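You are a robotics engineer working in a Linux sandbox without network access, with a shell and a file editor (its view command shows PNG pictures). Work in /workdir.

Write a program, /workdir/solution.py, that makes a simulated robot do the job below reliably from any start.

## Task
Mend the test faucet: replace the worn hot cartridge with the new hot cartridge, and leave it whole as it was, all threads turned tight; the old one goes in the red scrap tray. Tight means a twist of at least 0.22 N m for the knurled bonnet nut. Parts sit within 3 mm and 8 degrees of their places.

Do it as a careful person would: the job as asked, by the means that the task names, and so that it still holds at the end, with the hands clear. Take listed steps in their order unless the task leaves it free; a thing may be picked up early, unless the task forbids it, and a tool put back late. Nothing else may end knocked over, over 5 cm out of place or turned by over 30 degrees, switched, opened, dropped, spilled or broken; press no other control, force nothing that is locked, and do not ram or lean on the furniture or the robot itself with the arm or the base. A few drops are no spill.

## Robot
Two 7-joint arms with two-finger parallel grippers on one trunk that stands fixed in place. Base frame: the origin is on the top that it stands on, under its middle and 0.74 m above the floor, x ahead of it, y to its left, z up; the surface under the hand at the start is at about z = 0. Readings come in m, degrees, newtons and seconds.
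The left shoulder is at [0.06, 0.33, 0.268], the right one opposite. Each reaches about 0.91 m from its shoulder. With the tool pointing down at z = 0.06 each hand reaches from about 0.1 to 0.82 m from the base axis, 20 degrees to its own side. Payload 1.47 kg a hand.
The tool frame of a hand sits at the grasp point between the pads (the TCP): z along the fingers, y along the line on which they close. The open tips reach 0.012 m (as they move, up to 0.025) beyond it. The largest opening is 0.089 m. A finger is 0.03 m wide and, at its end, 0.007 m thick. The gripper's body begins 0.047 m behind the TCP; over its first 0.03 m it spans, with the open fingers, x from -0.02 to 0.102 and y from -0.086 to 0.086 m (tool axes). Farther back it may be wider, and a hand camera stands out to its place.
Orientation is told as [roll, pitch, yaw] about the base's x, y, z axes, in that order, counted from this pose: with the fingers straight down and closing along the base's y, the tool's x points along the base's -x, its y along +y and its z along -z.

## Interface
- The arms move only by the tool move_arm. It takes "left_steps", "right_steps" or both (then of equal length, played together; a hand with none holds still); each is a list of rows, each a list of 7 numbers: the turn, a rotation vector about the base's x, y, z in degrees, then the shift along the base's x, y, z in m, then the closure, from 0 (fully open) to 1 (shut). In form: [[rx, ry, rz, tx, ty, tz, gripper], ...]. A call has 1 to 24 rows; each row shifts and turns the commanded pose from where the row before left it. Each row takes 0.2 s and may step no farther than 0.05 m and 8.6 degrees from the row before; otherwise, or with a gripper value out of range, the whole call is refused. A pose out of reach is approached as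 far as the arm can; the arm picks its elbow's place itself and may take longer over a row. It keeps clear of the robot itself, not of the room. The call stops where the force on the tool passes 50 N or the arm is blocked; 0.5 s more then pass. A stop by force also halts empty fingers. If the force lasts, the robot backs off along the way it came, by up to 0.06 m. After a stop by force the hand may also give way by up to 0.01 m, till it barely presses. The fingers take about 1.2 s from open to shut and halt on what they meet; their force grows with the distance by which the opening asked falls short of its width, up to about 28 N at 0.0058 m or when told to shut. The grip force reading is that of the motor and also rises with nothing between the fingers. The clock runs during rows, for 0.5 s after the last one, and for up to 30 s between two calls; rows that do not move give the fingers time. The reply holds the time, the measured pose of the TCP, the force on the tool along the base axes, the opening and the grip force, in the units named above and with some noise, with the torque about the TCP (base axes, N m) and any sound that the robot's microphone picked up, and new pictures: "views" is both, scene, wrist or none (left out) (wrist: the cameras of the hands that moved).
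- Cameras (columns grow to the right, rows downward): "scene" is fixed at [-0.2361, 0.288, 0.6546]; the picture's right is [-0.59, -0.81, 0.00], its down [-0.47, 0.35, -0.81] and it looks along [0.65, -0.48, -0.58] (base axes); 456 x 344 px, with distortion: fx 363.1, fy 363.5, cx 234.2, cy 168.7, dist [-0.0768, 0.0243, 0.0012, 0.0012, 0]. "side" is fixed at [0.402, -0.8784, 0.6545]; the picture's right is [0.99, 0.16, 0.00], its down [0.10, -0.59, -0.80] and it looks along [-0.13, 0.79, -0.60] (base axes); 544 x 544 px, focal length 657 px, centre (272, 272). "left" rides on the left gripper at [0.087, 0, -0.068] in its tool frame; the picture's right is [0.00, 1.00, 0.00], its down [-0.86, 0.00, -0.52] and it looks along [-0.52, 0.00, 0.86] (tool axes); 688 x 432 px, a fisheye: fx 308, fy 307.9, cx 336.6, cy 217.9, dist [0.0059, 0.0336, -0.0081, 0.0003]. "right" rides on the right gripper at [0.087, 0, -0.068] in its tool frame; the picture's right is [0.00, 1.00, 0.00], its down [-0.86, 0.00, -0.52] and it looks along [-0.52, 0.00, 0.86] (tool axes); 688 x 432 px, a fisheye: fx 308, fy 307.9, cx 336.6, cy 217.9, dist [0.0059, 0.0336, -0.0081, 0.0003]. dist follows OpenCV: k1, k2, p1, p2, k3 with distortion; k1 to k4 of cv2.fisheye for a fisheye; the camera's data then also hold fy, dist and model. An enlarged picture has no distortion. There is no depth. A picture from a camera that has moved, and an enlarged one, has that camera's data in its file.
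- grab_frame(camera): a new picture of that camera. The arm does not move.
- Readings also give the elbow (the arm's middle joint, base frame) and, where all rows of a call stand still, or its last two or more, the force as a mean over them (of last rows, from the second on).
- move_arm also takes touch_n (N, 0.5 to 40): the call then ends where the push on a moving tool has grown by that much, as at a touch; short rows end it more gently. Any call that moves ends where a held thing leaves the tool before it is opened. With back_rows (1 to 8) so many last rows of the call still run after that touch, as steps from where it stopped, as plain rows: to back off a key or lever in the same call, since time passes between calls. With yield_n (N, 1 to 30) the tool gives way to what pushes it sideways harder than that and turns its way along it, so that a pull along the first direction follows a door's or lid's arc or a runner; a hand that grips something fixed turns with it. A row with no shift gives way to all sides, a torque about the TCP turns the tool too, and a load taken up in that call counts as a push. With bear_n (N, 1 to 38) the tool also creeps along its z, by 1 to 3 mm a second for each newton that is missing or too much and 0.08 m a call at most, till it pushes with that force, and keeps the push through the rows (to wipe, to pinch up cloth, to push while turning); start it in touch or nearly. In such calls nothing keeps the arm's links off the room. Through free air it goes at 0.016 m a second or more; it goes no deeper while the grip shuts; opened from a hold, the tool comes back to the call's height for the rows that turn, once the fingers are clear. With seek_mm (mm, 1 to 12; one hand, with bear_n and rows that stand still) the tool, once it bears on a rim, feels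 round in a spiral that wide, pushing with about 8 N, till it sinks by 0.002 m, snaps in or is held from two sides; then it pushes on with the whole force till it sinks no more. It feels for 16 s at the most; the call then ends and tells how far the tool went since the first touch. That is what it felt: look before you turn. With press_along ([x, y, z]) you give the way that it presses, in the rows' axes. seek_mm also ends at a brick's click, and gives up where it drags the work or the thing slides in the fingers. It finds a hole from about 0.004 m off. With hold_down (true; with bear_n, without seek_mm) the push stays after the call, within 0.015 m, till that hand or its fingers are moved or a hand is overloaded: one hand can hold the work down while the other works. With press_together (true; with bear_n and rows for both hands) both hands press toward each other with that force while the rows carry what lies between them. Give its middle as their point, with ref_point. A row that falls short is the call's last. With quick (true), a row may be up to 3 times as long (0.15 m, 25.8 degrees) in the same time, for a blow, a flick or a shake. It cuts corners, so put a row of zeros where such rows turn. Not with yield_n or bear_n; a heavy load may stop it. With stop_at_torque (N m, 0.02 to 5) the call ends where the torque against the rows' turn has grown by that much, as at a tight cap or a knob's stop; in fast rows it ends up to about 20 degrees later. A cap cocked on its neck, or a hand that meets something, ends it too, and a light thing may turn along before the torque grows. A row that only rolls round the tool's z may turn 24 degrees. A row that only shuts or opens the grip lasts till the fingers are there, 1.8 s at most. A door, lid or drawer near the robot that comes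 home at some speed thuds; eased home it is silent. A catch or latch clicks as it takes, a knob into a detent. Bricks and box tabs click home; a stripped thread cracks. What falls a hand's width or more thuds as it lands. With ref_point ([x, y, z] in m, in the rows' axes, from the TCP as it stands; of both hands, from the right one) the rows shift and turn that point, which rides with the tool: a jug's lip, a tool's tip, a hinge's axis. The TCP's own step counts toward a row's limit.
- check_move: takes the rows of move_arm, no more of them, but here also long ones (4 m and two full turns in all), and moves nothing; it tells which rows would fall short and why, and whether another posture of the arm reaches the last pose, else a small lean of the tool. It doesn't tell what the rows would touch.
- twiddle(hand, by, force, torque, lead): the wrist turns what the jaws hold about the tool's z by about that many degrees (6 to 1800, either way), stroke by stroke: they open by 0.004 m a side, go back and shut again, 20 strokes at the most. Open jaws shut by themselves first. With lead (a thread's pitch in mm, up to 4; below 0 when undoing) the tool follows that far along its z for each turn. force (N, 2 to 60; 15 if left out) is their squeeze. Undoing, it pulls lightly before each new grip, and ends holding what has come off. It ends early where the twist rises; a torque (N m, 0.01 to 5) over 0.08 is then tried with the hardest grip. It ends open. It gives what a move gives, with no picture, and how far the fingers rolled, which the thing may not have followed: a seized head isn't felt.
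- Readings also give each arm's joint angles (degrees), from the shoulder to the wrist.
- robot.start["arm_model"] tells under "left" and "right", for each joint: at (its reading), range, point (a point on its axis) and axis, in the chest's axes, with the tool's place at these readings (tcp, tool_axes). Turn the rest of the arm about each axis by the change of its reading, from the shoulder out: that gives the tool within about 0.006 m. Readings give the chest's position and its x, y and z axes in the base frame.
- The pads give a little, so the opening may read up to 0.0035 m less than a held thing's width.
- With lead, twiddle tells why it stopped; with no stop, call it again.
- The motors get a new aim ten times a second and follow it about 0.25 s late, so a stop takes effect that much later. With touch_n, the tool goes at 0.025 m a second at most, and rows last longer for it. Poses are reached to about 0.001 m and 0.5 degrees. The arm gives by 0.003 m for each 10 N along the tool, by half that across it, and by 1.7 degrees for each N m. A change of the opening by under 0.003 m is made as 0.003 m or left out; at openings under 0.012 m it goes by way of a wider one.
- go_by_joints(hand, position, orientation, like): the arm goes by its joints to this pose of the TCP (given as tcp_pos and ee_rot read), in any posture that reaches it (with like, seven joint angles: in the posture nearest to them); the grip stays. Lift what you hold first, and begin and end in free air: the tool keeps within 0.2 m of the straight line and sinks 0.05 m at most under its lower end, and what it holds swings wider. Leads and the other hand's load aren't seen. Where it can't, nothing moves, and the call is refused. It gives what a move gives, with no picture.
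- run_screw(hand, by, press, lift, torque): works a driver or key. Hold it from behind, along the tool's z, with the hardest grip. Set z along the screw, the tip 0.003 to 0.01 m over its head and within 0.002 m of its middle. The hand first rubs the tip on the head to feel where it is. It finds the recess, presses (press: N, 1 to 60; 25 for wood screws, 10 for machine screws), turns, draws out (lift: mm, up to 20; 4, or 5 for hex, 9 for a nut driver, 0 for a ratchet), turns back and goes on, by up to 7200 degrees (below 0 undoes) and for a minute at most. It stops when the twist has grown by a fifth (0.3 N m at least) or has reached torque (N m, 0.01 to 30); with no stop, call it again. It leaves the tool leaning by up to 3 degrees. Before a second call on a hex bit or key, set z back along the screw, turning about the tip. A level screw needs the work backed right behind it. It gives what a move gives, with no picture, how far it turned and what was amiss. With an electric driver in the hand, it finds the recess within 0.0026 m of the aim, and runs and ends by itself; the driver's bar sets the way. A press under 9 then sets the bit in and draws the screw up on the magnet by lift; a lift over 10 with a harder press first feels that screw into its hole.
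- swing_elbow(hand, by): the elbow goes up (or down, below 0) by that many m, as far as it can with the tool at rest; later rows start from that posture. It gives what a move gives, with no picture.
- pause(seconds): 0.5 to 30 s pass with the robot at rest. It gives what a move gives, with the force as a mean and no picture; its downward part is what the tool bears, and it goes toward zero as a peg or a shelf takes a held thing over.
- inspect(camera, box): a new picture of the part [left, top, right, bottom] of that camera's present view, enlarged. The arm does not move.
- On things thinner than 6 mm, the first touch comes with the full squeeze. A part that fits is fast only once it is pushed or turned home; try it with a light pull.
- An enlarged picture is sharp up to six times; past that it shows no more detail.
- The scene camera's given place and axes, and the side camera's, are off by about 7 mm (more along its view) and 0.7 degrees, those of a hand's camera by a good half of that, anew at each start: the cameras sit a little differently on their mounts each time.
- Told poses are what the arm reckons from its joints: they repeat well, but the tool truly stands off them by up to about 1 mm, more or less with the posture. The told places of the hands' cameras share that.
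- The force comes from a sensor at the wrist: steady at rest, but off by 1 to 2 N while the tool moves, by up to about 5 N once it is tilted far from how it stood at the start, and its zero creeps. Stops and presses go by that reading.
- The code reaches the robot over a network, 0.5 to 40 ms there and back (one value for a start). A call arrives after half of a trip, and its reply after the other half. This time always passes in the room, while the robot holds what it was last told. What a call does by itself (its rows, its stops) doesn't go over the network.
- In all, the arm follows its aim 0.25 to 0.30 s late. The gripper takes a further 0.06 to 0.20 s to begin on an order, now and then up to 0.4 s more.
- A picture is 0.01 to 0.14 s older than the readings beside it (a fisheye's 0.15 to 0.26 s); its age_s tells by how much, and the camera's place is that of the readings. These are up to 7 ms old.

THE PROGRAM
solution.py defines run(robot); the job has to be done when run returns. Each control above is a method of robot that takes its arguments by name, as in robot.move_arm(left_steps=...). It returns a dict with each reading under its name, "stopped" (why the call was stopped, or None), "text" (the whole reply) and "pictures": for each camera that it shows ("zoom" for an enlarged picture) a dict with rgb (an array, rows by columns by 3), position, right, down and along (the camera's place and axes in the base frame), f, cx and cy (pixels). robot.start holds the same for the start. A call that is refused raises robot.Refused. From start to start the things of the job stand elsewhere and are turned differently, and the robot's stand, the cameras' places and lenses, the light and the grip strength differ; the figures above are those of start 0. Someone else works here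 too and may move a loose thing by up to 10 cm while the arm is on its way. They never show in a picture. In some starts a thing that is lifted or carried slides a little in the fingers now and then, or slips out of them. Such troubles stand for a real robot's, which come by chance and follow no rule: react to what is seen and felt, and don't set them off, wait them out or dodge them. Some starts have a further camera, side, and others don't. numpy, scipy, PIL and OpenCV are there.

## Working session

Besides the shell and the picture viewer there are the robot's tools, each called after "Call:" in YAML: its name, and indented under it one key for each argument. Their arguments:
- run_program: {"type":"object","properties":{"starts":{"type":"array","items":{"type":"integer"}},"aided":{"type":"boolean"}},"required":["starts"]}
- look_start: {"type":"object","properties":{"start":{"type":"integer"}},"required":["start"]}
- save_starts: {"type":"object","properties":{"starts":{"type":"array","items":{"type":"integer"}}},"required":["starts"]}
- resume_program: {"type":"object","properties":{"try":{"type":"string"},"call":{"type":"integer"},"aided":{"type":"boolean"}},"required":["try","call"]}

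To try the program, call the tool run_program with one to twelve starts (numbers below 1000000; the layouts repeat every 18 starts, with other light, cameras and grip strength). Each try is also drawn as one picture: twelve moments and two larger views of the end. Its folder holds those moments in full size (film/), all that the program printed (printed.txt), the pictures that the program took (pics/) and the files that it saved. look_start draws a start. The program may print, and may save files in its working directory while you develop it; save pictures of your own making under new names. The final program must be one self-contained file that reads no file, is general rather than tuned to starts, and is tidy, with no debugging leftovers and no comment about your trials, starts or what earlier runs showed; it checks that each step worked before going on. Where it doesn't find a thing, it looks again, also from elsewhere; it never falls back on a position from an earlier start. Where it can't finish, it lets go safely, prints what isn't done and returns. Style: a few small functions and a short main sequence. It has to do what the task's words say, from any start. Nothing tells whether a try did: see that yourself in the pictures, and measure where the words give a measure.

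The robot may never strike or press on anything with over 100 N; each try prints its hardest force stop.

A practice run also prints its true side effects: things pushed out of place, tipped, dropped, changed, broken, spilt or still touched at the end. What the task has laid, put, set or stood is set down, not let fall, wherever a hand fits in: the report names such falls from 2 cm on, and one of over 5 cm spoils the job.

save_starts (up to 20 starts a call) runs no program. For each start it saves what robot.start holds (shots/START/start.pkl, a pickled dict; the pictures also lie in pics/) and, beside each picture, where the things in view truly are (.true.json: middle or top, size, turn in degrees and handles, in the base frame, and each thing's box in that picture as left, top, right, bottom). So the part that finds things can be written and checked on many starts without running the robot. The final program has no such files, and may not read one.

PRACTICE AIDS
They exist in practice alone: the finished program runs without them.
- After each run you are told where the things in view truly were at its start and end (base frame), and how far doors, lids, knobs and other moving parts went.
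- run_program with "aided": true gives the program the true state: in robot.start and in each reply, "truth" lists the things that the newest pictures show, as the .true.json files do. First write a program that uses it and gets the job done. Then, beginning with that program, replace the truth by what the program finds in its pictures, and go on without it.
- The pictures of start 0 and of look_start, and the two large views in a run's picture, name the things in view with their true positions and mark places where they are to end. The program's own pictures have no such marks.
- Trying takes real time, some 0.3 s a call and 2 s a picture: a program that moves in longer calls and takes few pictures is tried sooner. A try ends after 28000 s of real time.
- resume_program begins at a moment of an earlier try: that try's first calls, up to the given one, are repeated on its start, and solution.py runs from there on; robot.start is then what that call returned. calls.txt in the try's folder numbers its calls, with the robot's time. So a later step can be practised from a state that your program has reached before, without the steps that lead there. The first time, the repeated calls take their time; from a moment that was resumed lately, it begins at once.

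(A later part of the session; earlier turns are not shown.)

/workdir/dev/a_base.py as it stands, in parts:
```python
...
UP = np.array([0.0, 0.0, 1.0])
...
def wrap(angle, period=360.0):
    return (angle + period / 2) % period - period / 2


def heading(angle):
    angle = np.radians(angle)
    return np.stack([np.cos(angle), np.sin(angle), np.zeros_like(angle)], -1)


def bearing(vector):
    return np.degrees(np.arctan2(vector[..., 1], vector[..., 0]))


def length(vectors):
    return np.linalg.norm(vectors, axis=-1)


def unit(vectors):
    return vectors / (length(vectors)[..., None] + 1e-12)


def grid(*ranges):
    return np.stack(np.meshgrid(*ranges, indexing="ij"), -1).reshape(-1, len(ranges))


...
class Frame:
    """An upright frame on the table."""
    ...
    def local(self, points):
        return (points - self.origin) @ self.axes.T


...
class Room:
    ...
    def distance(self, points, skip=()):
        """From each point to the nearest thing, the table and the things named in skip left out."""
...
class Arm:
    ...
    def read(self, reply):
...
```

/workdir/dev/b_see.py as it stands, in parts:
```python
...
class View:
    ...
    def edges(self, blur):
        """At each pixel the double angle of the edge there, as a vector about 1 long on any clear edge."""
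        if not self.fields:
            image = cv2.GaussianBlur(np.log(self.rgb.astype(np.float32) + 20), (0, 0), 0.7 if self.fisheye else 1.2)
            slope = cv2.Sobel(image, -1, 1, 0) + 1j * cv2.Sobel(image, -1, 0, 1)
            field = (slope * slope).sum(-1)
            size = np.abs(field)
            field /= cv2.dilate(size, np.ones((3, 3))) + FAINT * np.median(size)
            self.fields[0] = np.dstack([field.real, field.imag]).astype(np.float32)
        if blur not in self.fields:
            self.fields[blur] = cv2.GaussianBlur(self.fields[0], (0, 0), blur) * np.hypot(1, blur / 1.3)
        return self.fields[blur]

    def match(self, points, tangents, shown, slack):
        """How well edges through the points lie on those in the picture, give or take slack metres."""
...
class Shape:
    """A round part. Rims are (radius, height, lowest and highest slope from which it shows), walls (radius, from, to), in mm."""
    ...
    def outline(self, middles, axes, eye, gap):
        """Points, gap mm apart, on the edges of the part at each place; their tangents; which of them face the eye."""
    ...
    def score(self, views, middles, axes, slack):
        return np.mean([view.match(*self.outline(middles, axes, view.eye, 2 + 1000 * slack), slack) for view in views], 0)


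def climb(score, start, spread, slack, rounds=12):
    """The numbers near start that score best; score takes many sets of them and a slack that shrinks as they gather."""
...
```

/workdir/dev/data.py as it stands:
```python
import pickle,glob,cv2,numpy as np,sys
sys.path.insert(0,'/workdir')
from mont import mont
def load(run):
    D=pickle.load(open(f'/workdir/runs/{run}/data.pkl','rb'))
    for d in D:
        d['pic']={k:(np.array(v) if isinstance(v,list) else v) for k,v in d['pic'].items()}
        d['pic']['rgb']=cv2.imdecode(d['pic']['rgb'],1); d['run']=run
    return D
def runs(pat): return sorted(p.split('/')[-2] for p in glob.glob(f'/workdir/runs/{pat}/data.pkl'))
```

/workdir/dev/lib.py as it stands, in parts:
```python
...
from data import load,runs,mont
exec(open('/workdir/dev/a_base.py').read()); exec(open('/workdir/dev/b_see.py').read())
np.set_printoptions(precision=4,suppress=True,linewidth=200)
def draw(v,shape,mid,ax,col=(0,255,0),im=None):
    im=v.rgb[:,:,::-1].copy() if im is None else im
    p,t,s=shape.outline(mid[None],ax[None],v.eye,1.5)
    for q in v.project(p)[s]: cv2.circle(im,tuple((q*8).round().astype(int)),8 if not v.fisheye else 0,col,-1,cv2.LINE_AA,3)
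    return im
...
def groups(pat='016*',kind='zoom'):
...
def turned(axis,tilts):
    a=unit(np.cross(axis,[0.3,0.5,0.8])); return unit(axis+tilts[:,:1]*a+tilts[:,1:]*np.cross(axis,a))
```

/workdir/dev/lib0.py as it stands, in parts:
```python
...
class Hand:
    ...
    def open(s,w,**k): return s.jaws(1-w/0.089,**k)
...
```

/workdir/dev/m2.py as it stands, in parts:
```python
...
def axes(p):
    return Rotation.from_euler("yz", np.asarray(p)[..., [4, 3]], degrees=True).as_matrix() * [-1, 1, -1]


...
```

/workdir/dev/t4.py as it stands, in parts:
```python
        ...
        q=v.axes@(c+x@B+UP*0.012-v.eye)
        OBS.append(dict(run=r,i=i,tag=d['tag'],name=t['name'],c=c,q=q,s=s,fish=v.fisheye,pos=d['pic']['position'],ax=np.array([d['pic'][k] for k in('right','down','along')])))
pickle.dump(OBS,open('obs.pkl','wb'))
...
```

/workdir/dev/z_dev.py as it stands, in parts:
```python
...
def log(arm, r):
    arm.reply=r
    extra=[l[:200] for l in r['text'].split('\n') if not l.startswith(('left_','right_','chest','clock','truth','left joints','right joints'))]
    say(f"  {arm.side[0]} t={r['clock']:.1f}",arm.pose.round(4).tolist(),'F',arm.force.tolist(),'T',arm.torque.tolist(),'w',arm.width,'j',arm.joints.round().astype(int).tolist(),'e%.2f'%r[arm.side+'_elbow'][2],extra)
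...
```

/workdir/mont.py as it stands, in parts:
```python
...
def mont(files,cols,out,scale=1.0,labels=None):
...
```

View /workdir/view/b.png

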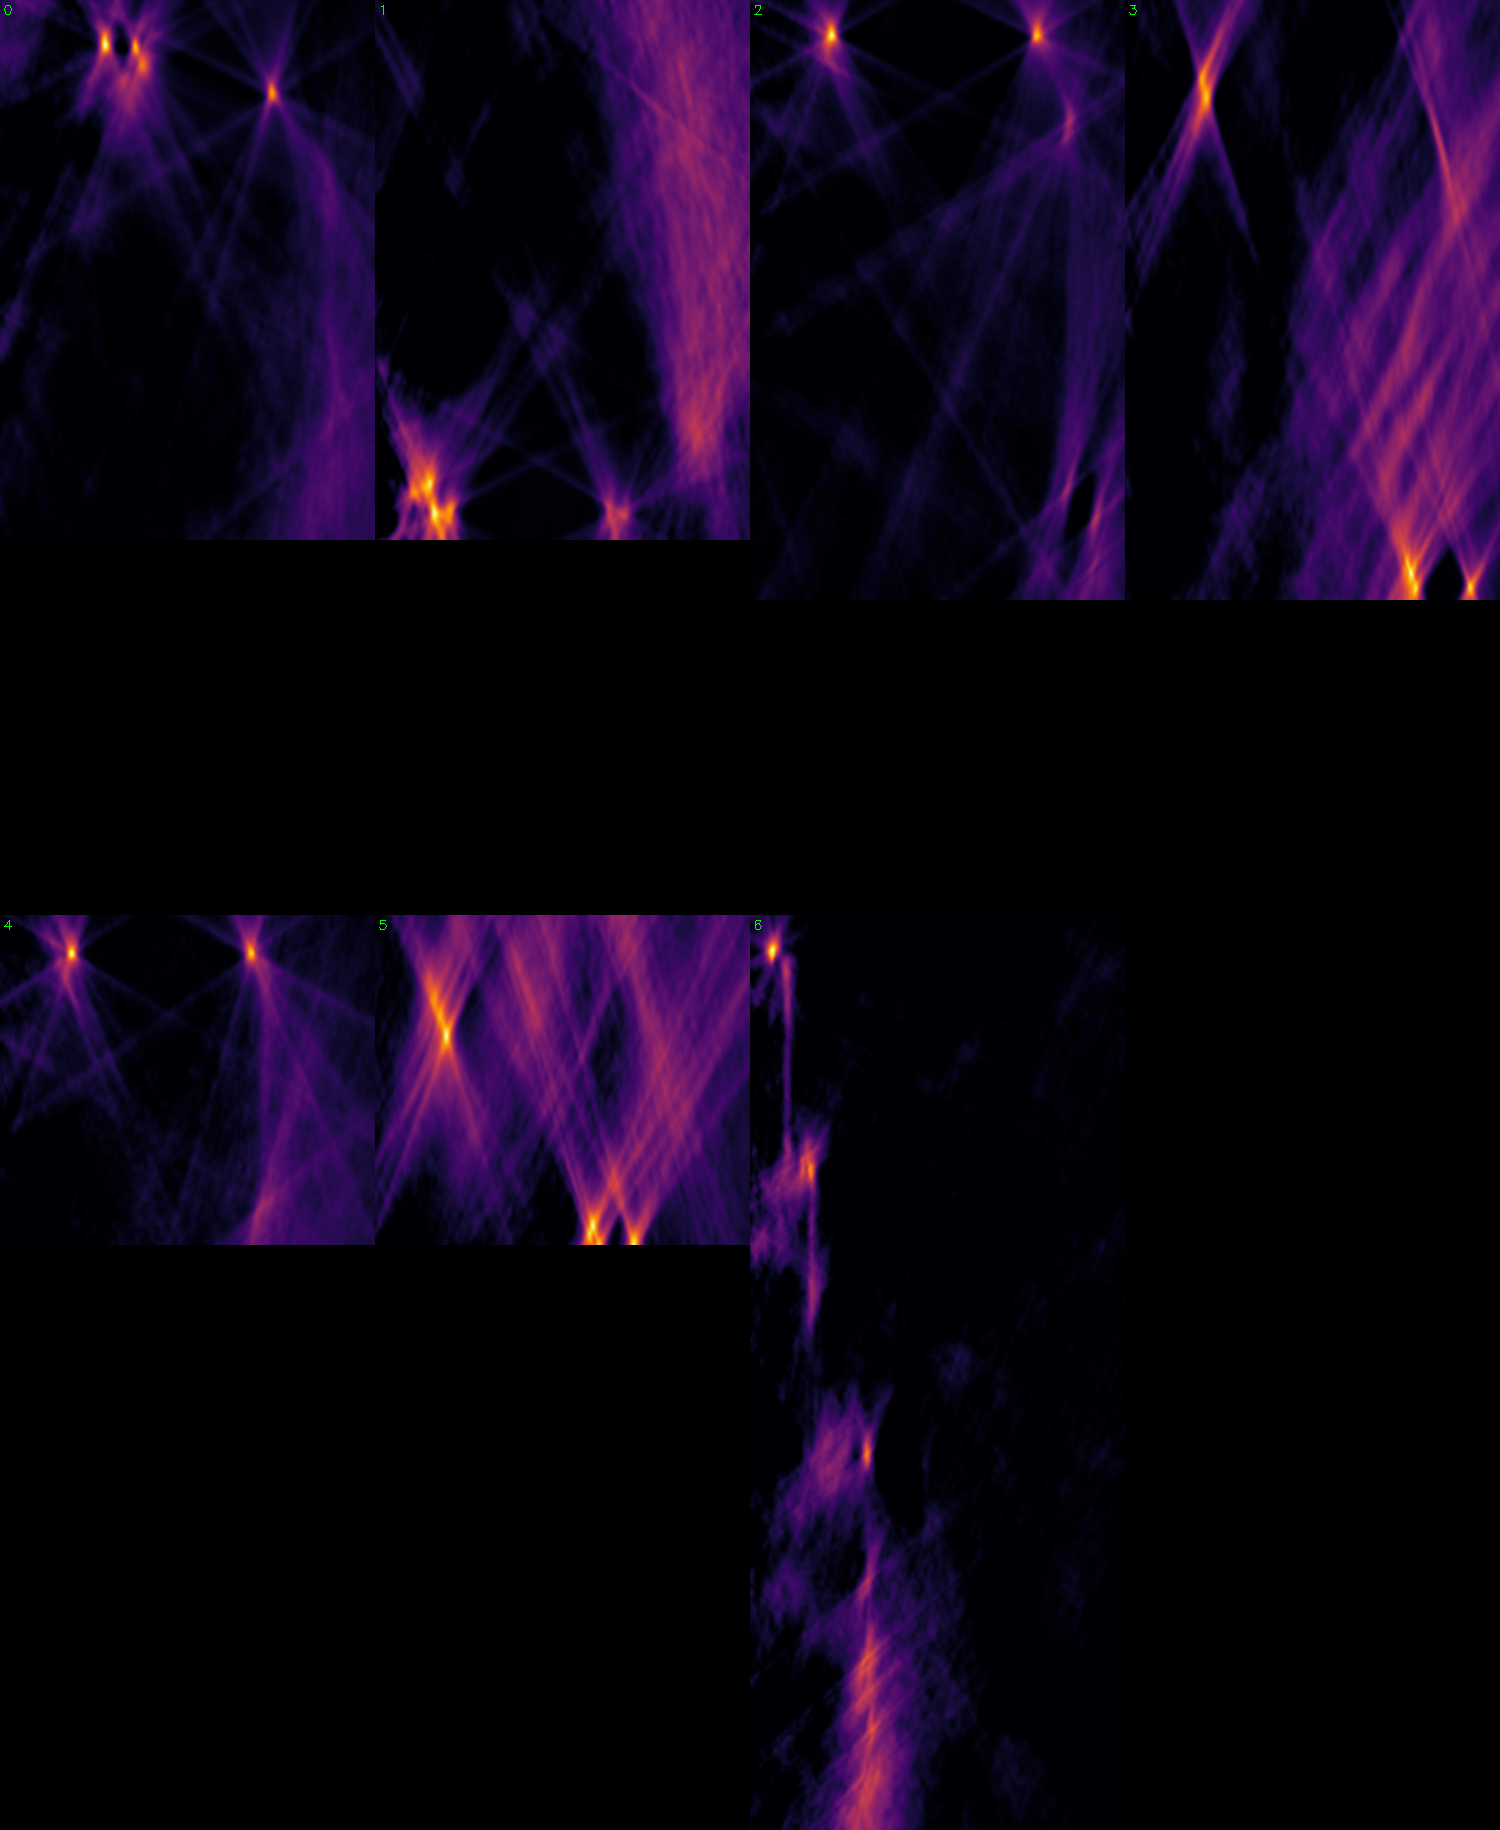

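```bash
cd /workdir/dev && cat > t7.py <<'EOF'
from lib import *
S={'knob':Shape(0.031,[(9,30.5,90,90),(11,30.3,90,90),(20.1,27.3,90,30),(17.8,0,-90,-90),(6.3,0,-90,-90)],[(23,6,22)]),
 'sleeve':Shape(0.035,[(7.4,35,90,90),(21.1,35,90,20),(23.1,29,20,0),(23.1,4.8,0,0),(25,2.8,45,0),(25,-0.5,0,-90),(21.3,-0.5,-90,-90)],[(23.1,6,29)]),
 'nut':Shape(0.017,[(6.7,17,90,90),(18.7,17,90,0),(19.2,-1.5,0,-90),(16.9,-1.5,-90,-90)],[(19.5,0,16)]),
 'old':Shape(0.056,[(3.4,56,90,90),(6,41.5,90,0),(9.7,22.5,90,0),(9.7,14.5,0,0),(9.7,9,0,0),(9.7,7,0,0),(9.7,4,0,0),(8.5,0,-45,-90)],[(9.7,2,22),(6,24,41),(4.3,42,55)])}
G=groups()
def fit5(sh,views,c,a,sp=0.0015,tl=0.08,sl=(0.0015,0.0002),n=18):
    x,s=climb(lambda p,s:sh.score(views,c+p[:,:3],turned(a,p[:,3:]),s),np.zeros(5),np.array([sp,sp,sp,tl,tl]),sl,n)
    return c+x[:3],turned(a,x[None,3:])[0],s
for name in S:
    sh=S[name]; items=[]; ims=[]
    for g in G:
        if g['name'].replace('new','old')!=name: continue
        c=np.array(g['t']['centre']); a=g['axis']; tilt=g['t']['tilt']
        best=None
        for da in ([0] if tilt<5 or tilt>175 else (0,-20,20,-40,40)):
            a=unit(heading(bearing(g['axis'])+da)*np.sin(np.radians(tilt))+UP*np.cos(np.radians(tilt)))
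            f=fit5(sh,g['views'],c,a,n=12,sl=(0.002,0.0005))
            if best is None or f[2]>best[2]: best=f
        m,a,s=best
        print(name,g['run'],g['idx'],'tilt',tilt,'fit %.1f'%np.degrees(np.arccos(a[2])),((m-c)*1000).round(1),'z %.1f'%(m[2]*1000),'%.2f'%s,g['t']['size'])
        for v in g['views']:
            m1,a1,s1=fit5(sh,[v],m,a,0.0005,0.02,(0.0004,0.0001),10); items.append((v,m1,a1))
        ims.append(draw(v,sh,m1,a1))
    mont(ims[:12],4,f'/workdir/view/m_{name}.png',0.55)
    for k,rim in enumerate(sh.rims):
        g=grid(np.arange(-1.5,1.51,0.1),np.arange(-1.5,1.51,0.1)); acc=np.zeros(len(g)); n=0
        for v,m,a in items:
            p,t,s=Shape(sh.height,[rim],[]).outline(m[None],a[None],v.eye,2)
            rad=unit(p[0]-m-np.outer((p[0]-m)@a,a))
            P=p+g[:,:1,None]/1000*rad+g[:,1:,None]/1000*a
            acc+=v.match(P,np.broadcast_to(t,P.shape),s,1e-5)*s.sum(); n+=s.sum()
        print('   rim',rim,'->',(np.array(rim[:2])+g[acc.argmax()]).round(1),'%.2f'%(acc.max()/n),'was %.2f'%(acc[len(g)//2]/n))
    for w in sh.walls:
        rs=w[0]+np.arange(-1.5,1.51,0.1); acc=[]
        for r in rs:
            o=[(v,Shape(sh.height,[],[(r,*w[1:])]).outline(m[None],a[None],v.eye,2)) for v,m,a in items]
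            acc.append(sum(v.match(*x,1e-5)[0]*x[2].sum() for v,x in o)/sum(x[2].sum() for v,x in o))
        print('   wall',w,'->',rs[np.argmax(acc)].round(1),'%.2f'%max(acc))
EOF
time python t7.py
```

```text
bash:  3212 Killed                     python t7.py

real	2m17.091s
user	0m19.496s
sys	0m51.132s
```

```bash
cd /workdir/dev && python - <<'EOF'
s=open('b_see.py').read()
s=s.replace("""            self.fields[blur] = cv2.GaussianBlur(self.fields[0], (0, 0), blur) * np.hypot(1, blur / 1.3)
""","""            self.fields = {0: self.fields[0], blur: cv2.GaussianBlur(self.fields[0], (0, 0), blur) * np.float32(np.hypot(1, blur / 1.3))}
""")
open('b_see.py','w').write(s)
s=open('t7.py').read()
s=s.replace("""    for w in sh.walls:""","""    for w in sh.walls:""").replace("""'%.2f'%max(acc))
""","""'%.2f'%max(acc))
    for v,_,_ in items: v.fields={}
""")
open('t7.py','w').write(s)
EOF
time python t7.py
```

```text
knob 016_start36 [15, 17, 19] tilt 0 fit 0.2 [-0.4  0.4  0.2] z 16.2 0.69 [0.046, 0.046, 0.031]
knob 016_start36 [26, 28, 30, 32] tilt 90 fit 90.5 [-0.7  0.8  0.4] z 23.4 0.76 [0.046, 0.046, 0.031]
knob 016_start36 [39, 41] tilt 180 fit 176.0 [-0.7 -1.7  0.2] z 16.2 0.55 [0.046, 0.046, 0.031]
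knob 016_start38 [15, 17, 19] tilt 0 fit 0.8 [-1.4  0.3  0.1] z 16.1 0.83 [0.046, 0.046, 0.031]
knob 016_start38 [26, 28, 30, 32] tilt 180 fit 177.6 [-0.8 -0.   0.6] z 16.6 0.64 [0.046, 0.046, 0.031]
knob 016_start38 [39, 41] tilt 180 fit 176.6 [-1.6  1.3 -0. ] z 16.0 0.72 [0.046, 0.046, 0.031]
knob 016_start41 [15, 17, 19] tilt 0 fit 0.2 [ 0.4 -1.2 -0.3] z 15.7 0.77 [0.046, 0.046, 0.031]
knob 016_start41 [26, 28, 30, 32] tilt 90 fit 90.7 [-0.1 -0.4  0.6] z 23.6 0.76 [0.046, 0.046, 0.031]
knob 016_start41 [39, 41] tilt 180 fit 176.5 [ 0.3 -1.4  0.8] z 16.8 0.60 [0.046, 0.046, 0.031]
knob 016_start47 [15, 17, 19] tilt 0 fit 0.7 [-2.   0.5 -0.4] z 15.6 0.72 [0.046, 0.046, 0.031]
knob 016_start47 [26, 28, 30, 32] tilt 180 fit 177.8 [-1.1  0.5  0.5] z 16.5 0.52 [0.046, 0.046, 0.031]
   rim (9, 30.5, 90, 90) -> [ 9.  30.6] 0.84 was 0.83
   rim (11, 30.3, 90, 90) -> [11.  30.3] 0.78 was 0.78
   rim (20.1, 27.3, 90, 30) -> [20.1 27.3] 0.78 was 0.78
   rim (17.8, 0, -90, -90) -> [17.8  0. ] 0.56 was 0.56
   rim (6.3, 0, -90, -90) -> [6.3 0. ] 0.79 was 0.79
   wall (23, 6, 22) -> 23.0 0.27
sleeve 016_start36 [50, 52, 54] tilt 0 fit 0.1 [-0.9 -0.1  0. ] z 18.0 0.69 [0.046, 0.046, 0.035]
sleeve 016_start36 [61, 63, 65, 67] tilt 90 fit 89.5 [-0.9 -0.3  0.6] z 24.6 0.55 [0.046, 0.046, 0.035]
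sleeve 016_start36 [74, 76] tilt 180 fit 179.9 [-0.7  0.  -0.1] z 17.9 0.72 [0.046, 0.046, 0.035]
sleeve 016_start38 [50, 52, 54] tilt 0 fit 0.1 [-0.9  0.5  0.2] z 18.2 0.76 [0.046, 0.046, 0.035]
sleeve 016_start38 [61, 63, 65, 67] tilt 90 fit 89.9 [-1.3 -0.3  0.5] z 24.5 0.68 [0.046, 0.046, 0.035]
sleeve 016_start38 [74, 76] tilt 180 fit 179.7 [-0.9  0.7  0.1] z 18.1 0.80 [0.046, 0.046, 0.035]
sleeve 016_start41 [50, 52, 54] tilt 0 fit 0.0 [-0.7 -1.  -0. ] z 18.0 0.77 [0.046, 0.046, 0.035]
sleeve 016_start41 [61, 63, 65, 67] tilt 90 fit 89.9 [-0.6 -0.6  0.3] z 24.3 0.63 [0.046, 0.046, 0.035]
sleeve 016_start41 [74, 76] tilt 180 fit 179.8 [-0.4  0.  -0.4] z 17.6 0.77 [0.046, 0.046, 0.035]
sleeve 016_start47 [46, 48, 50] tilt 0 fit 0.2 [-2.   0.2  0.1] z 18.1 0.65 [0.046, 0.046, 0.035]
sleeve 016_start47 [57, 59, 61, 63] tilt 90 fit 89.6 [-1.9 -0.1  0.5] z 24.5 0.54 [0.046, 0.046, 0.035]
sleeve 016_start47 [70, 72] tilt 180 fit 179.9 [-1.4  0.6 -0.3] z 17.7 0.64 [0.046, 0.046, 0.035]
   rim (7.4, 35, 90, 90) -> [ 7.4 35. ] 0.81 was 0.81
   rim (21.1, 35, 90, 20) -> [21.1 35. ] 0.66 was 0.66
   rim (23.1, 29, 20, 0) -> [23.1 29.1] 0.47 was 0.46
   rim (23.1, 4.8, 0, 0) -> [23.1  4.7] 0.42 was 0.41
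   rim (25, 2.8, 45, 0) -> [25.   2.7] 0.42 was 0.41
   rim (25, -0.5, 0, -90) -> [25.  -0.4] 0.60 was 0.59
   rim (21.3, -0.5, -90, -90) -> [21.5 -0.5] 0.56 was 0.50
   wall (23.1, 6, 29) -> 23.2 0.49
nut 016_start36 [85, 87, 89] tilt 0 fit 0.5 [-0.6  0.1  0.1] z 9.1 0.84 [0.038, 0.038, 0.017]
nut 016_start36 [96, 98, 100, 102] tilt 90 fit 89.6 [-0.6  1.   0.8] z 20.8 0.61 [0.038, 0.038, 0.017]
nut 016_start36 [109, 111] tilt 180 fit 179.0 [-0.2 -0.4 -1.3] z 7.7 0.87 [0.038, 0.038, 0.017]
nut 016_start38 [85, 87, 89] tilt 0 fit 0.6 [-1.   0.9  0.2] z 9.2 0.97 [0.038, 0.038, 0.017]
nut 016_start38 [96, 98, 100, 102] tilt 90 fit 89.4 [-1.9 -0.4 -0.1] z 19.9 0.72 [0.038, 0.038, 0.017]
nut 016_start38 [109, 111] tilt 180 fit 178.5 [-0.3 -0.2 -0.6] z 8.4 0.95 [0.038, 0.038, 0.017]
nut 016_start47 [81, 83, 85] tilt 0 fit 0.5 [-2.   0.7  0. ] z 9.0 0.87 [0.038, 0.038, 0.017]
nut 016_start47 [92, 94, 96, 98] tilt 90 fit 88.8 [-2.5 -0.1  0.7] z 20.7 0.59 [0.038, 0.038, 0.017]
nut 016_start47 [105, 107] tilt 180 fit 179.1 [-0.9  1.  -0.8] z 8.2 0.85 [0.038, 0.038, 0.017]
   rim (6.7, 17, 90, 90) -> [ 6.8 17. ] 0.79 was 0.79
   rim (18.7, 17, 90, 0) -> [18.7 17. ] 0.54 was 0.54
   rim (19.2, -1.5, 0, -90) -> [19.2 -1.5] 0.64 was 0.64
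   rim (16.9, -1.5, -90, -90) -> [16.9 -1.5] 0.69 was 0.69
   wall (19.5, 0, 16) -> 19.5 0.67
old 016_start36 [120, 122, 124] tilt 0 fit 1.4 [-1.2 -0.1  0.2] z 28.2 0.67 [0.019, 0.027, 0.056]
old 016_start36 [131, 133, 135] tilt 90 fit 90.3 [-0.1  0.6  0.2] z 10.2 0.53 [0.019, 0.027, 0.056]
old 016_start36 [137] tilt 0 fit 3.0 [-1.6 -2.3 -0.8] z 27.2 0.61 [0.019, 0.027, 0.056]
old 016_start36 [144, 146, 148] tilt 90 fit 89.7 [-0.5  0.5  0.5] z 10.5 0.62 [0.019, 0.027, 0.056]
old 016_start38 [120, 122, 124] tilt 0 fit 0.9 [-0.4  1.   0.7] z 28.7 0.75 [0.019, 0.027, 0.056]
old 016_start38 [131, 133, 135] tilt 90 fit 88.6 [-1.4 -0.   0. ] z 10.0 0.60 [0.019, 0.027, 0.056]
old 016_start38 [137] tilt 0 fit 3.4 [-1.8 -1.4 -1.2] z 26.8 0.70 [0.019, 0.027, 0.056]
old 016_start38 [144, 146, 148] tilt 90 fit 89.8 [-1.1  0.1  0.5] z 10.5 0.62 [0.019, 0.027, 0.056]
old 016_start47 [116, 118, 120] tilt 0 fit 1.4 [-1.1 -0.1 -0. ] z 28.0 0.67 [0.019, 0.027, 0.056]
old 016_start47 [127, 129, 131] tilt 90 fit 90.0 [-1.1  0.1  1. ] z 11.0 0.60 [0.019, 0.027, 0.056]
old 016_start47 [133] tilt 0 fit 2.0 [-2.2 -0.1 -0.3] z 27.7 0.69 [0.019, 0.027, 0.056]
old 016_start47 [140, 142, 144] tilt 90 fit 90.2 [-1.5  0.6  0.7] z 10.7 0.62 [0.019, 0.027, 0.056]
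   rim (3.4, 56, 90, 90) -> [ 3.4 56. ] 0.59 was 0.59
   rim (6, 41.5, 90, 0) -> [ 6.  41.5] 0.37 was 0.37
   rim (9.7, 22.5, 90, 0) -> [ 9.7 22.6] 0.46 was 0.43
   rim (9.7, 14.5, 0, 0) -> [ 9.6 14. ] 0.63 was 0.18
   rim (9.7, 9, 0, 0) -> [9.6 9. ] 0.75 was 0.73
   rim (9.7, 7, 0, 0) -> [9.7 6.6] 0.61 was 0.24
   rim (9.7, 4, 0, 0) -> [9.7 4. ] 0.77 was 0.77
   rim (8.5, 0, -45, -90) -> [8.5 0. ] 0.73 was 0.73
   wall (9.7, 2, 22) -> 9.8 0.48
   wall (6, 24, 41) -> 6.0 0.60
   wall (4.3, 42, 55) -> 4.3 0.70
real	1m8.968s
user	1m5.842s
sys	0m1.084s
```

```bash
cd /workdir/dev && cat > t8.py <<'EOF'
from lib import *
import json,glob
for s in range(18):
    if s==15: continue
    T={}
    for f in glob.glob(f'/workdir/shots/{s}/pics/*.true.json'):
        j=json.load(open(f)); j=j if isinstance(j,list) else j.get('things',j)
        for t in j: T[t['name']]=t
    st=pickle.load(open(f'/workdir/shots/{s}/start.pkl','rb'))
    F=Frame(T['hot knob']['centre'],T['hot knob']['yaw'])
    def L(n):
        if n not in T: return None
        t=T[n]; return (F.local(np.array(t.get('centre',t.get('top'))))).round(3).tolist(),round(wrap(t['yaw']-F.yaw))
    print(s,F.origin[:2],F.yaw,'new',L('hot cartridge'),'tray',L('red scrap tray'),'leaf',L('leaflet'),'tin',L('faucet grease tin'),list(st['pictures']),st['left_tcp_pos'],st['right_tcp_pos'], sorted(set(T)-{'hot knob','cold knob','trim sleeve','hot cartridge','red scrap tray','leaflet','faucet grease tin'}))
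print(st['arm_model']['right']['range'])
EOF
python t8.py
```

```text
0 [ 0.283 -0.042] -45.0 new ([-0.181, -0.007, 0.028], 78) tray ([0.38, -0.06, 0.011], 0) leaf ([0.069, 0.281, 0.133], -6) tin None ['scene', 'right', 'left', 'side'] [0.4628, -0.0113, 0.3553] [0.348, -0.3051, 0.3326] []
1 [ 0.212 -0.042] -45.0 new ([-0.052, 0.116, 0.028], 131) tray ([0.38, -0.059, 0.011], 0) leaf ([0.188, 0.256, 0.133], 3) tin None ['scene', 'right', 'left', 'side'] [0.3918, -0.0024, 0.4296] [0.3644, -0.3299, 0.4166] []
2 [0.453 0.212] -135.0 new ([-0.105, 0.052, 0.028], 170) tray ([0.38, -0.061, 0.004], 0) leaf ([0.07, 0.223, 0.133], 4) tin None ['scene', 'right', 'left', 'side'] [0.3473, 0.3058, 0.4012] [0.462, 0.0045, 0.3685] []
3 [ 0.283 -0.042] -45.0 new ([-0.115, 0.06, 0.028], 100) tray ([0.38, -0.06, 0.004], 0) leaf ([0.108, 0.199, 0.133], 1) tin None ['scene', 'right', 'left', 'side'] [0.3843, 0.0715, 0.4008] [0.3517, -0.3672, 0.4277] []
4 [0.212 0.028] -45.0 new ([0.158, -0.234, 0.028], -15) tray ([0.38, -0.059, 0.011], 0) leaf ([0.251, 0.179, 0.133], 2) tin None ['scene', 'right', 'left', 'side'] [0.4625, -0.0096, 0.3591] [0.3828, -0.4096, 0.3786] []
5 [ 0.27 -0.13] -90.0 new ([0.054, -0.239, 0.028], 158) tray ([0.38, -0.06, 0.004], 0) leaf ([0.232, 0.23, 0.133], -4) tin None ['scene', 'right', 'left', 'side'] [0.3188, -0.0331, 0.3979] [0.4339, -0.48, 0.4033] []
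6 [ 0.247 -0.007] -45.0 new ([-0.137, 0.035, 0.028], 155) tray ([0.38, -0.059, 0.011], 0) leaf ([0.115, 0.279, 0.133], -7) tin None ['scene', 'right', 'left', 'side'] [0.523, 0.0328, 0.3359] [0.3316, -0.2085, 0.3583] []
7 [ 0.27 -0.13] -90.0 new ([0.09, -0.182, 0.028], 156) tray ([0.38, -0.06, 0.011], 0) leaf ([0.202, 0.202, 0.133], -5) tin None ['scene', 'right', 'left', 'side'] [0.3908, -0.0218, 0.4239] [0.3313, -0.4792, 0.4113] []
8 [ 0.177 -0.007] -45.0 new ([0.082, -0.197, 0.028], 54) tray ([0.38, -0.06, 0.011], 0) leaf ([0.197, 0.25, 0.133], 4) tin None ['scene', 'right', 'left', 'side'] [0.3875, -0.0563, 0.3127] [0.3898, -0.4479, 0.3425] []
9 [0.453 0.212] -135.0 new ([-0.062, -0.082, 0.028], -34) tray ([0.38, -0.061, 0.004], 0) leaf ([0.051, 0.277, 0.133], -5) tin None ['scene', 'right', 'left', 'side'] [0.3901, 0.4913, 0.4269] [0.4614, 0.0345, 0.3467] []
10 [ 0.247 -0.007] -45.0 new ([0.11, -0.239, 0.028], 26) tray ([0.38, -0.059, 0.004], 0) leaf ([0.127, 0.221, 0.133], 9) tin None ['scene', 'right', 'left', 'side'] [0.3918, -0.0126, 0.4089] [0.3771, -0.4207, 0.4411] []
11 [0.453 0.212] -135.0 new ([-0.212, -0.141, 0.028], -170) tray ([0.38, -0.061, 0.004], 0) leaf ([0.103, 0.272, 0.133], 3) tin None ['scene', 'right', 'left', 'side'] [0.3254, 0.329, 0.442] [0.4623, 0.0115, 0.3399] []
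12 [ 0.212 -0.042] -45.0 new ([0.187, -0.104, 0.028], -163) tray ([0.38, -0.059, 0.011], 0) leaf ([0.219, 0.245, 0.133], -3) tin None ['scene', 'right', 'left', 'side'] [0.3888, -0.046, 0.3133] [0.3005, -0.441, 0.4389] []
13 [ 0.283 -0.042] -45.0 new ([-0.033, -0.117, 0.028], 82) tray ([0.38, -0.06, 0.011], 0) leaf ([0.218, 0.206, 0.133], -10) tin None ['scene', 'right', 'left', 'side'] [0.3914, 0.0098, 0.4072] [0.3298, -0.3241, 0.3593] []
14 [ 0.283 -0.042] -45.0 new ([-0.227, -0.019, 0.028], 36) tray ([0.38, -0.06, 0.011], 0) leaf ([0.068, 0.195, 0.133], 13) tin None ['scene', 'right', 'left', 'side'] [0.3915, 0.0114, 0.4026] [0.4162, -0.4017, 0.3331] []
16 [0.453 0.212] -135.0 new ([0.129, -0.105, 0.028], 33) tray ([0.38, -0.061, 0.004], 0) leaf ([0.012, 0.254, 0.133], -4) tin None ['scene', 'right', 'left', 'side'] [0.4031, 0.4951, 0.4282] [0.3915, -0.0052, 0.441] []
17 [0.453 0.212] -135.0 new ([-0.118, 0.043, 0.028], 109) tray ([0.38, -0.061, 0.011], 0) leaf ([0.023, 0.228, 0.133], -4) tin None ['scene', 'right', 'left', 'side'] [0.3376, 0.3161, 0.3948] [0.3196, 0.024, 0.4073] []
[[-175.0, 175.0], [-116.0, 118.0], [-175.0, 175.0], [-3.0, 181.0], [-175.0, 175.0], [-95.0, 178.0], [-175.0, 175.0]]
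```

```bash
cd /workdir/dev && cat > b_see.py <<'EOF'


# ---------------------------------------------------------------- pictures

class View:
    """A picture with its camera, set right by the mount's error (a shift and a turn in the camera's axes)."""

    def __init__(self, picture, mount=np.zeros(6)):
        self.picture, self.fields = picture, {}
        self.tones = np.log(picture["rgb"].astype(np.float32) + 20)
        self.fisheye, self.focus = picture.get("model") == "fisheye", picture["f"]
        self.remount(mount)

    def remount(self, mount):
        told = np.array([self.picture[name] for name in ("right", "down", "along")])
        self.axes, self.eye = Rotation.from_rotvec(mount[3:]).as_matrix() @ told, self.picture["position"] + mount[:3] @ told
        return self

    def project(self, points):
        x, y, depth = np.moveaxis(np.float32(points - self.eye) @ np.float32(self.axes.T), -1, 0)
        off = np.hypot(x, y) + 1e-9
        bent = np.arctan2(off, depth) if self.fisheye else off / np.maximum(depth, 1e-3)
        terms = np.float32([1, *self.picture.get("dist", [])][:5 if self.fisheye else 3])
        scale = self.focus * bent / off * np.polyval(terms[::-1], np.minimum(bent * bent, 2))
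        return np.stack([self.picture["cx"] - 0.5 + scale * x, self.picture["cy"] - 0.5 + scale * y], -1)

    def sample(self, image, pixels):
        """The values of an image of the picture's size at these pixels; zero outside it."""
        rows = np.resize(np.float32(pixels), (pixels.size // 2048 + 1, 1024, 2))
        values = cv2.remap(image, rows, None, cv2.INTER_LINEAR).reshape(rows.size // 2, -1)
        return values[:pixels.size // 2].reshape(*pixels.shape[:-1], -1)

    def shows(self, points, margin=5):
        pixels = self.project(points)
        return ((pixels > margin) & (pixels < np.subtract(self.tones.shape[1::-1], margin))).all(-1)

    def tint(self, points, colour):
        """By how much one of red, green and blue outweighs the others at the points."""
        tones = self.sample(self.tones, self.project(points))
        return 1.5 * tones[..., colour] - 0.5 * tones.sum(-1)

    def edges(self, blur):
        """At each pixel the doubled angle of the edge there, as a vector that is about 1 long on any clear edge."""
        if not self.fields:
            image = cv2.GaussianBlur(self.tones, (0, 0), 0.7 if self.fisheye else 1.2)
            field = np.square(cv2.Sobel(image, -1, 1, 0) + 1j * cv2.Sobel(image, -1, 0, 1)).sum(-1)
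            field /= cv2.dilate(np.abs(field), np.ones((3, 3))) + FAINT * np.median(np.abs(field)) + 1e-4
            self.fields[0] = np.float32(np.dstack([field.real, field.imag]))
        if blur not in self.fields:
            self.fields = {0: self.fields[0], blur: cv2.GaussianBlur(self.fields[0], (0, 0), blur) * float(np.hypot(1, blur / 1.3))}
        return self.fields[blur]

    def match(self, points, tangents, shown, slack):
        """For each set of points, how well edges through them lie on those of the picture, give or take slack metres."""
        blur = slack * self.focus / np.median(length(points[:, 0] - self.eye))
        pixels = self.project(points)
        x, y = np.moveaxis(self.project(points + 0.001 * tangents) - pixels, -1, 0)
        field = self.sample(self.edges(2 ** (round(2 * np.log2(blur)) / 2) if blur > 0.6 else 0), pixels)
        agree = (field[..., 0] * (y * y - x * x) - field[..., 1] * 2 * x * y) / (x * x + y * y + 1e-9)
        return (np.minimum(agree, 1) * shown).sum(-1) / (shown.sum(-1) + 1e-9)

FAINT = 12

def climb(score, spread, slack, rounds=14):
    """The numbers near zero that score best, and their score; score takes many sets of them and a shrinking slack."""
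    random, middle, scatter = np.random.default_rng(0), np.zeros(len(spread)), np.eye(len(spread))
    for now in np.geomspace(*slack, rounds):
        tries = random.multivariate_normal(middle, scatter, 150)
        best = tries[np.argsort(-score(tries * spread, now))[:12]]
        middle, scatter = best.mean(0), 0.25 * scatter + 0.45 * (best - middle).T @ (best - middle) / len(best)
    return middle * spread, score(middle[None] * spread, slack[1])[0]


def peaks(points, scores, apart, count):
    """The indices of the best points that lie apart from each other."""
    scores, found = scores.copy(), []
    while len(found) < count and (scores > 0).any():
        found.append(np.argmax(scores))
        scores[length(points - points[found[-1]]) < apart] = 0
    return found


def faucet_guesses(view):
    """Faucet frames, each with its merit, from pairs of a red and a blue cap at the knobs' height and distance."""
    xs, ys = np.arange(-0.1, 0.9, 0.002), np.arange(-0.7, 0.7, 0.002)
    points, reach = grid(xs, ys, [0.108]), length(grid(*[np.arange(-9, 10) * 0.002] * 2)).reshape(19, 19)
    cap, ring = reach < 0.008, (reach > 0.012) & (reach < 0.018)
    spots = []
    for colour in (0, 2):
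        tint = view.tint(points, colour).reshape(len(xs), len(ys))
        merit = (cv2.filter2D(tint, -1, cap / cap.sum()) - cv2.dilate(tint, np.uint8(ring))).ravel() * view.shows(points)
        spots.append([(merit[i], points[i]) for i in peaks(points, merit, 0.02, 6)])
    return [(min(red, blue), Frame(hot, bearing(cold - hot))) for (red, hot), (blue, cold) in itertools.product(*spots)
            if abs(length(cold - hot) - 0.2) < 0.015]
EOF
cat > t9.py <<'EOF'
from lib import *
import json,glob
for s in range(18):
    if s==15: continue
    T={}
    for f in glob.glob(f'/workdir/shots/{s}/pics/*.true.json'):
        j=json.load(open(f)); j=j if isinstance(j,list) else j.get('things',j)
        for t in j: T[t['name']]=t
    st=pickle.load(open(f'/workdir/shots/{s}/start.pkl','rb'))
    F=Frame(T['hot knob']['centre'],T['hot knob']['yaw'])
    t=time.time()
    print(s,{k:[('%.2f'%m,int(length(f.origin-F.origin)*1000),int(wrap(f.yaw-F.yaw))) for m,f in faucet_guesses(View(p))] for k,p in st['pictures'].items()},'%.1f'%(time.time()-t))
for r in runs('014*')+runs('016*'):
    D=load(r); T={t['name']:t for d in D[:4] for t in d['truth']}; F=Frame(T['hot knob']['centre'],T['hot knob']['yaw'])
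    print(r,[[('%.2f'%m,int(length(f.origin-F.origin)*1000),int(wrap(f.yaw-F.yaw))) for m,f in faucet_guesses(View(d['pic']))] for d in D[:4]])
EOF
python t9.py
```

```text
0 {'scene': [('0.28', 5, 0), ('0.06', 198, -57), ('0.03', 198, -115)], 'right': [('0.77', 6, 0)], 'left': [('0.06', 234, -71), ('0.04', 234, -80)], 'side': [('0.78', 1, 0), ('0.01', 221, 102)]} 0.8
1 {'scene': [('0.46', 4, 0)], 'right': [('0.85', 4, 0), ('0.03', 498, -106), ('0.02', 498, 63), ('0.03', 415, -70)], 'left': [], 'side': [('0.30', 24, 0), ('0.02', 151, -173), ('0.02', 151, 176)]} 0.8
2 {'scene': [('0.51', 8, 0)], 'right': [], 'left': [('0.74', 2, 0), ('0.01', 2, 114)], 'side': [('0.58', 16, 0), ('0.03', 240, -122), ('0.02', 240, -73)]} 0.8
3 {'scene': [('0.66', 5, 0), ('0.02', 92, 0), ('0.02', 273, -110)], 'right': [('0.73', 3, -1), ('0.02', 3, 106), ('0.02', 387, -101), ('0.01', 387, -82)], 'left': [('0.32', 4, 0), ('0.00', 126, -7), ('0.00', 389, -69)], 'side': [('0.70', 34, 0), ('0.16', 34, -138)]} 0.8
4 {'scene': [('0.38', 18, 0)], 'right': [('0.13', 211, -65), ('0.12', 211, -81)], 'left': [], 'side': [('0.74', 6, 0), ('0.13', 351, -119), ('0.13', 310, -103), ('0.05', 231, -70), ('0.01', 231, -86)]} 0.8
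5 {'scene': [('0.24', 41, -1), ('0.03', 41, -12)], 'right': [], 'left': [('0.51', 2, 0), ('0.03', 202, -95), ('0.03', 202, -127)], 'side': [('0.65', 10, 0)]} 0.8
6 {'scene': [('0.44', 19, 0)], 'right': [('0.76', 5, 0), ('0.01', 571, 105), ('0.02', 411, -92)], 'left': [('0.01', 413, -156), ('0.12', 269, -85), ('0.01', 239, 60), ('0.01', 338, -35)], 'side': [('0.81', 9, 0), ('0.03', 427, -71), ('0.03', 235, 77)]} 0.8
7 {'scene': [('0.34', 11, 0), ('0.07', 236, -120), ('0.03', 135, -79)], 'right': [('0.87', 8, 0)], 'left': [('0.39', 2, 0), ('0.12', 198, -58), ('0.01', 198, -111)], 'side': [('0.30', 4, 0), ('0.01', 362, 122)]} 0.8
8 {'scene': [('0.46', 15, 0)], 'right': [('0.07', 209, 4)], 'left': [], 'side': [('0.50', 7, 0), ('0.05', 226, -71)]} 0.8
9 {'scene': [('0.46', 16, 0)], 'right': [('0.02', 236, -114)], 'left': [('0.52', 4, 0), ('0.02', 4, 55), ('0.03', 177, -3), ('0.02', 281, -31)], 'side': [('0.86', 3, 0), ('0.03', 3, 68), ('0.05', 232, -93)]} 0.8
10 {'scene': [('0.52', 17, -1)], 'right': [('0.69', 7, 0), ('0.03', 437, -108), ('0.05', 237, 69)], 'left': [('0.32', 9, 0), ('0.01', 9, 51), ('0.01', 421, -142)], 'side': [('0.61', 13, 0), ('0.01', 13, 50), ('0.02', 60, 102), ('0.01', 192, -173), ('0.01', 192, 105)]} 0.8
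11 {'scene': [('0.40', 9, -1), ('0.02', 190, 147), ('0.02', 157, 1)], 'right': [('0.03', 436, -148)], 'left': [('0.77', 2, 0), ('0.02', 473, -92), ('0.02', 473, -106), ('0.02', 551, 105)], 'side': [('0.52', 12, 0)]} 0.8
12 {'scene': [('0.67', 4, 0)], 'right': [('0.71', 2, 0), ('0.05', 226, 67)], 'left': [], 'side': [('0.64', 1, 0)]} 0.8
13 {'scene': [('0.58', 7, 0), ('0.07', 318, -141)], 'right': [('0.67', 4, 0), ('0.02', 4, -14), ('0.02', 139, 24)], 'left': [('0.34', 3, 0), ('0.01', 178, -44)], 'side': [('0.63', 9, 0)]} 0.8
14 {'scene': [('0.76', 11, 0), ('0.03', 234, -74)], 'right': [('0.90', 8, 0), ('0.09', 138, -55)], 'left': [('0.60', 4, 0)], 'side': [('0.83', 8, 0)]} 0.8
16 {'scene': [('0.66', 23, 0), ('0.01', 187, -157)], 'right': [('0.55', 3, 0), ('0.05', 203, -62)], 'left': [('0.54', 3, 0), ('0.03', 3, 44), ('0.02', 264, 134), ('0.02', 264, -29), ('0.02', 264, 147)], 'side': [('0.60', 4, 0), ('0.00', 4, 91)]} 0.8
17 {'scene': [('0.61', 9, 0), ('0.04', 246, 177), ('0.04', 34, -6)], 'right': [('0.78', 5, 0)], 'left': [('0.65', 6, 0), ('0.03', 6, 35), ('0.05', 378, -124)], 'side': [('0.59', 6, 0), ('0.03', 672, 136)]} 0.8
014_start18 [[('0.53', 4, 0), ('0.02', 294, -29)], [('0.38', 1, 0)], [('0.34', 3, 0), ('0.02', 139, 136)], [('0.01', 561, 16)]]
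014_start19 [[('0.64', 1, 0)], [('0.38', 4, 0), ('0.03', 330, 35)], [('0.37', 4, 0)], [('0.04', 348, 51), ('0.03', 348, -49), ('0.04', 448, 127)]]
014_start20 [[], [('0.37', 6, 0), ('0.03', 26, 5)], [('0.41', 9, 0)], [('0.59', 6, 0)]]
014_start21 [[('0.59', 3, 0), ('0.05', 3, 104), ('0.03', 177, -87)], [('0.40', 2, 0)], [('0.40', 3, 0)], [('0.05', 3, 106), ('0.02', 90, 25), ('0.01', 176, -82)]]
014_start22 [[('0.57', 4, 0), ('0.03', 4, 168), ('0.01', 4, 56), ('0.02', 210, -88)], [('0.42', 6, 0), ('0.02', 210, -132), ('0.02', 706, -104)], [('0.37', 4, 0), ('0.00', 682, -122)], [('0.01', 0, 154)]]
014_start23 [[('0.59', 2, 0)], [('0.43', 4, 0), ('0.02', 4, -58)], [('0.35', 2, 0)], []]
014_start24 [[('0.59', 5, 0)], [('0.41', 3, 0), ('0.02', 377, -59)], [('0.34', 3, 0)], []]
014_start25 [[('0.61', 4, 0), ('0.01', 4, 76)], [('0.43', 4, 0), ('0.02', 4, 75)], [('0.35', 4, 0), ('0.03', 276, -142)], [('0.02', 1, 77), ('0.02', 25, 70)]]
014_start26 [[('0.57', 5, 0)], [('0.41', 3, 0), ('0.02', 3, -75)], [('0.37', 3, 0)], [('0.01', 334, -47), ('0.01', 185, 83), ('0.01', 238, -84), ('0.02', 119, 145)]]
014_start27 [[], [('0.42', 8, 0), ('0.09', 26, 5)], [('0.52', 9, 0)], [('0.66', 8, 0)]]
014_start30 [[('0.58', 2, 0), ('0.03', 162, -123), ('0.06', 199, -81)], [('0.49', 4, 0)], [('0.45', 4, 0), ('0.03', 403, -111), ('0.03', 403, -151), ('0.01', 184, 54)], [('0.03', 1, -138)]]
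014_start31 [[('0.55', 2, 0), ('0.10', 112, 17), ('0.04', 177, -126)], [('0.41', 2, 0), ('0.09', 97, 20)], [('0.38', 2, 0), ('0.01', 84, 20)], [('0.01', 334, -60)]]
016_start36 [[('0.56', 4, 0)], [('0.37', 4, 0)], [('0.41', 5, 0)], [('0.01', 812, -114)]]
016_start38 [[('0.01', 294, -158)], [('0.36', 8, 0), ('0.01', 41, -13)], [('0.37', 4, 0)], [('0.51', 4, 0), ('0.01', 187, -76)]]
016_start41 [[('0.56', 5, 0)], [('0.41', 7, 0)], [('0.33', 6, 0)], [('0.01', 414, -74)]]
016_start47 [[('0.03', 235, -14)], [('0.36', 7, 0), ('0.03', 608, 66), ('0.02', 669, 20)], [('0.40', 4, 0)], [('0.56', 5, 0)]]
```

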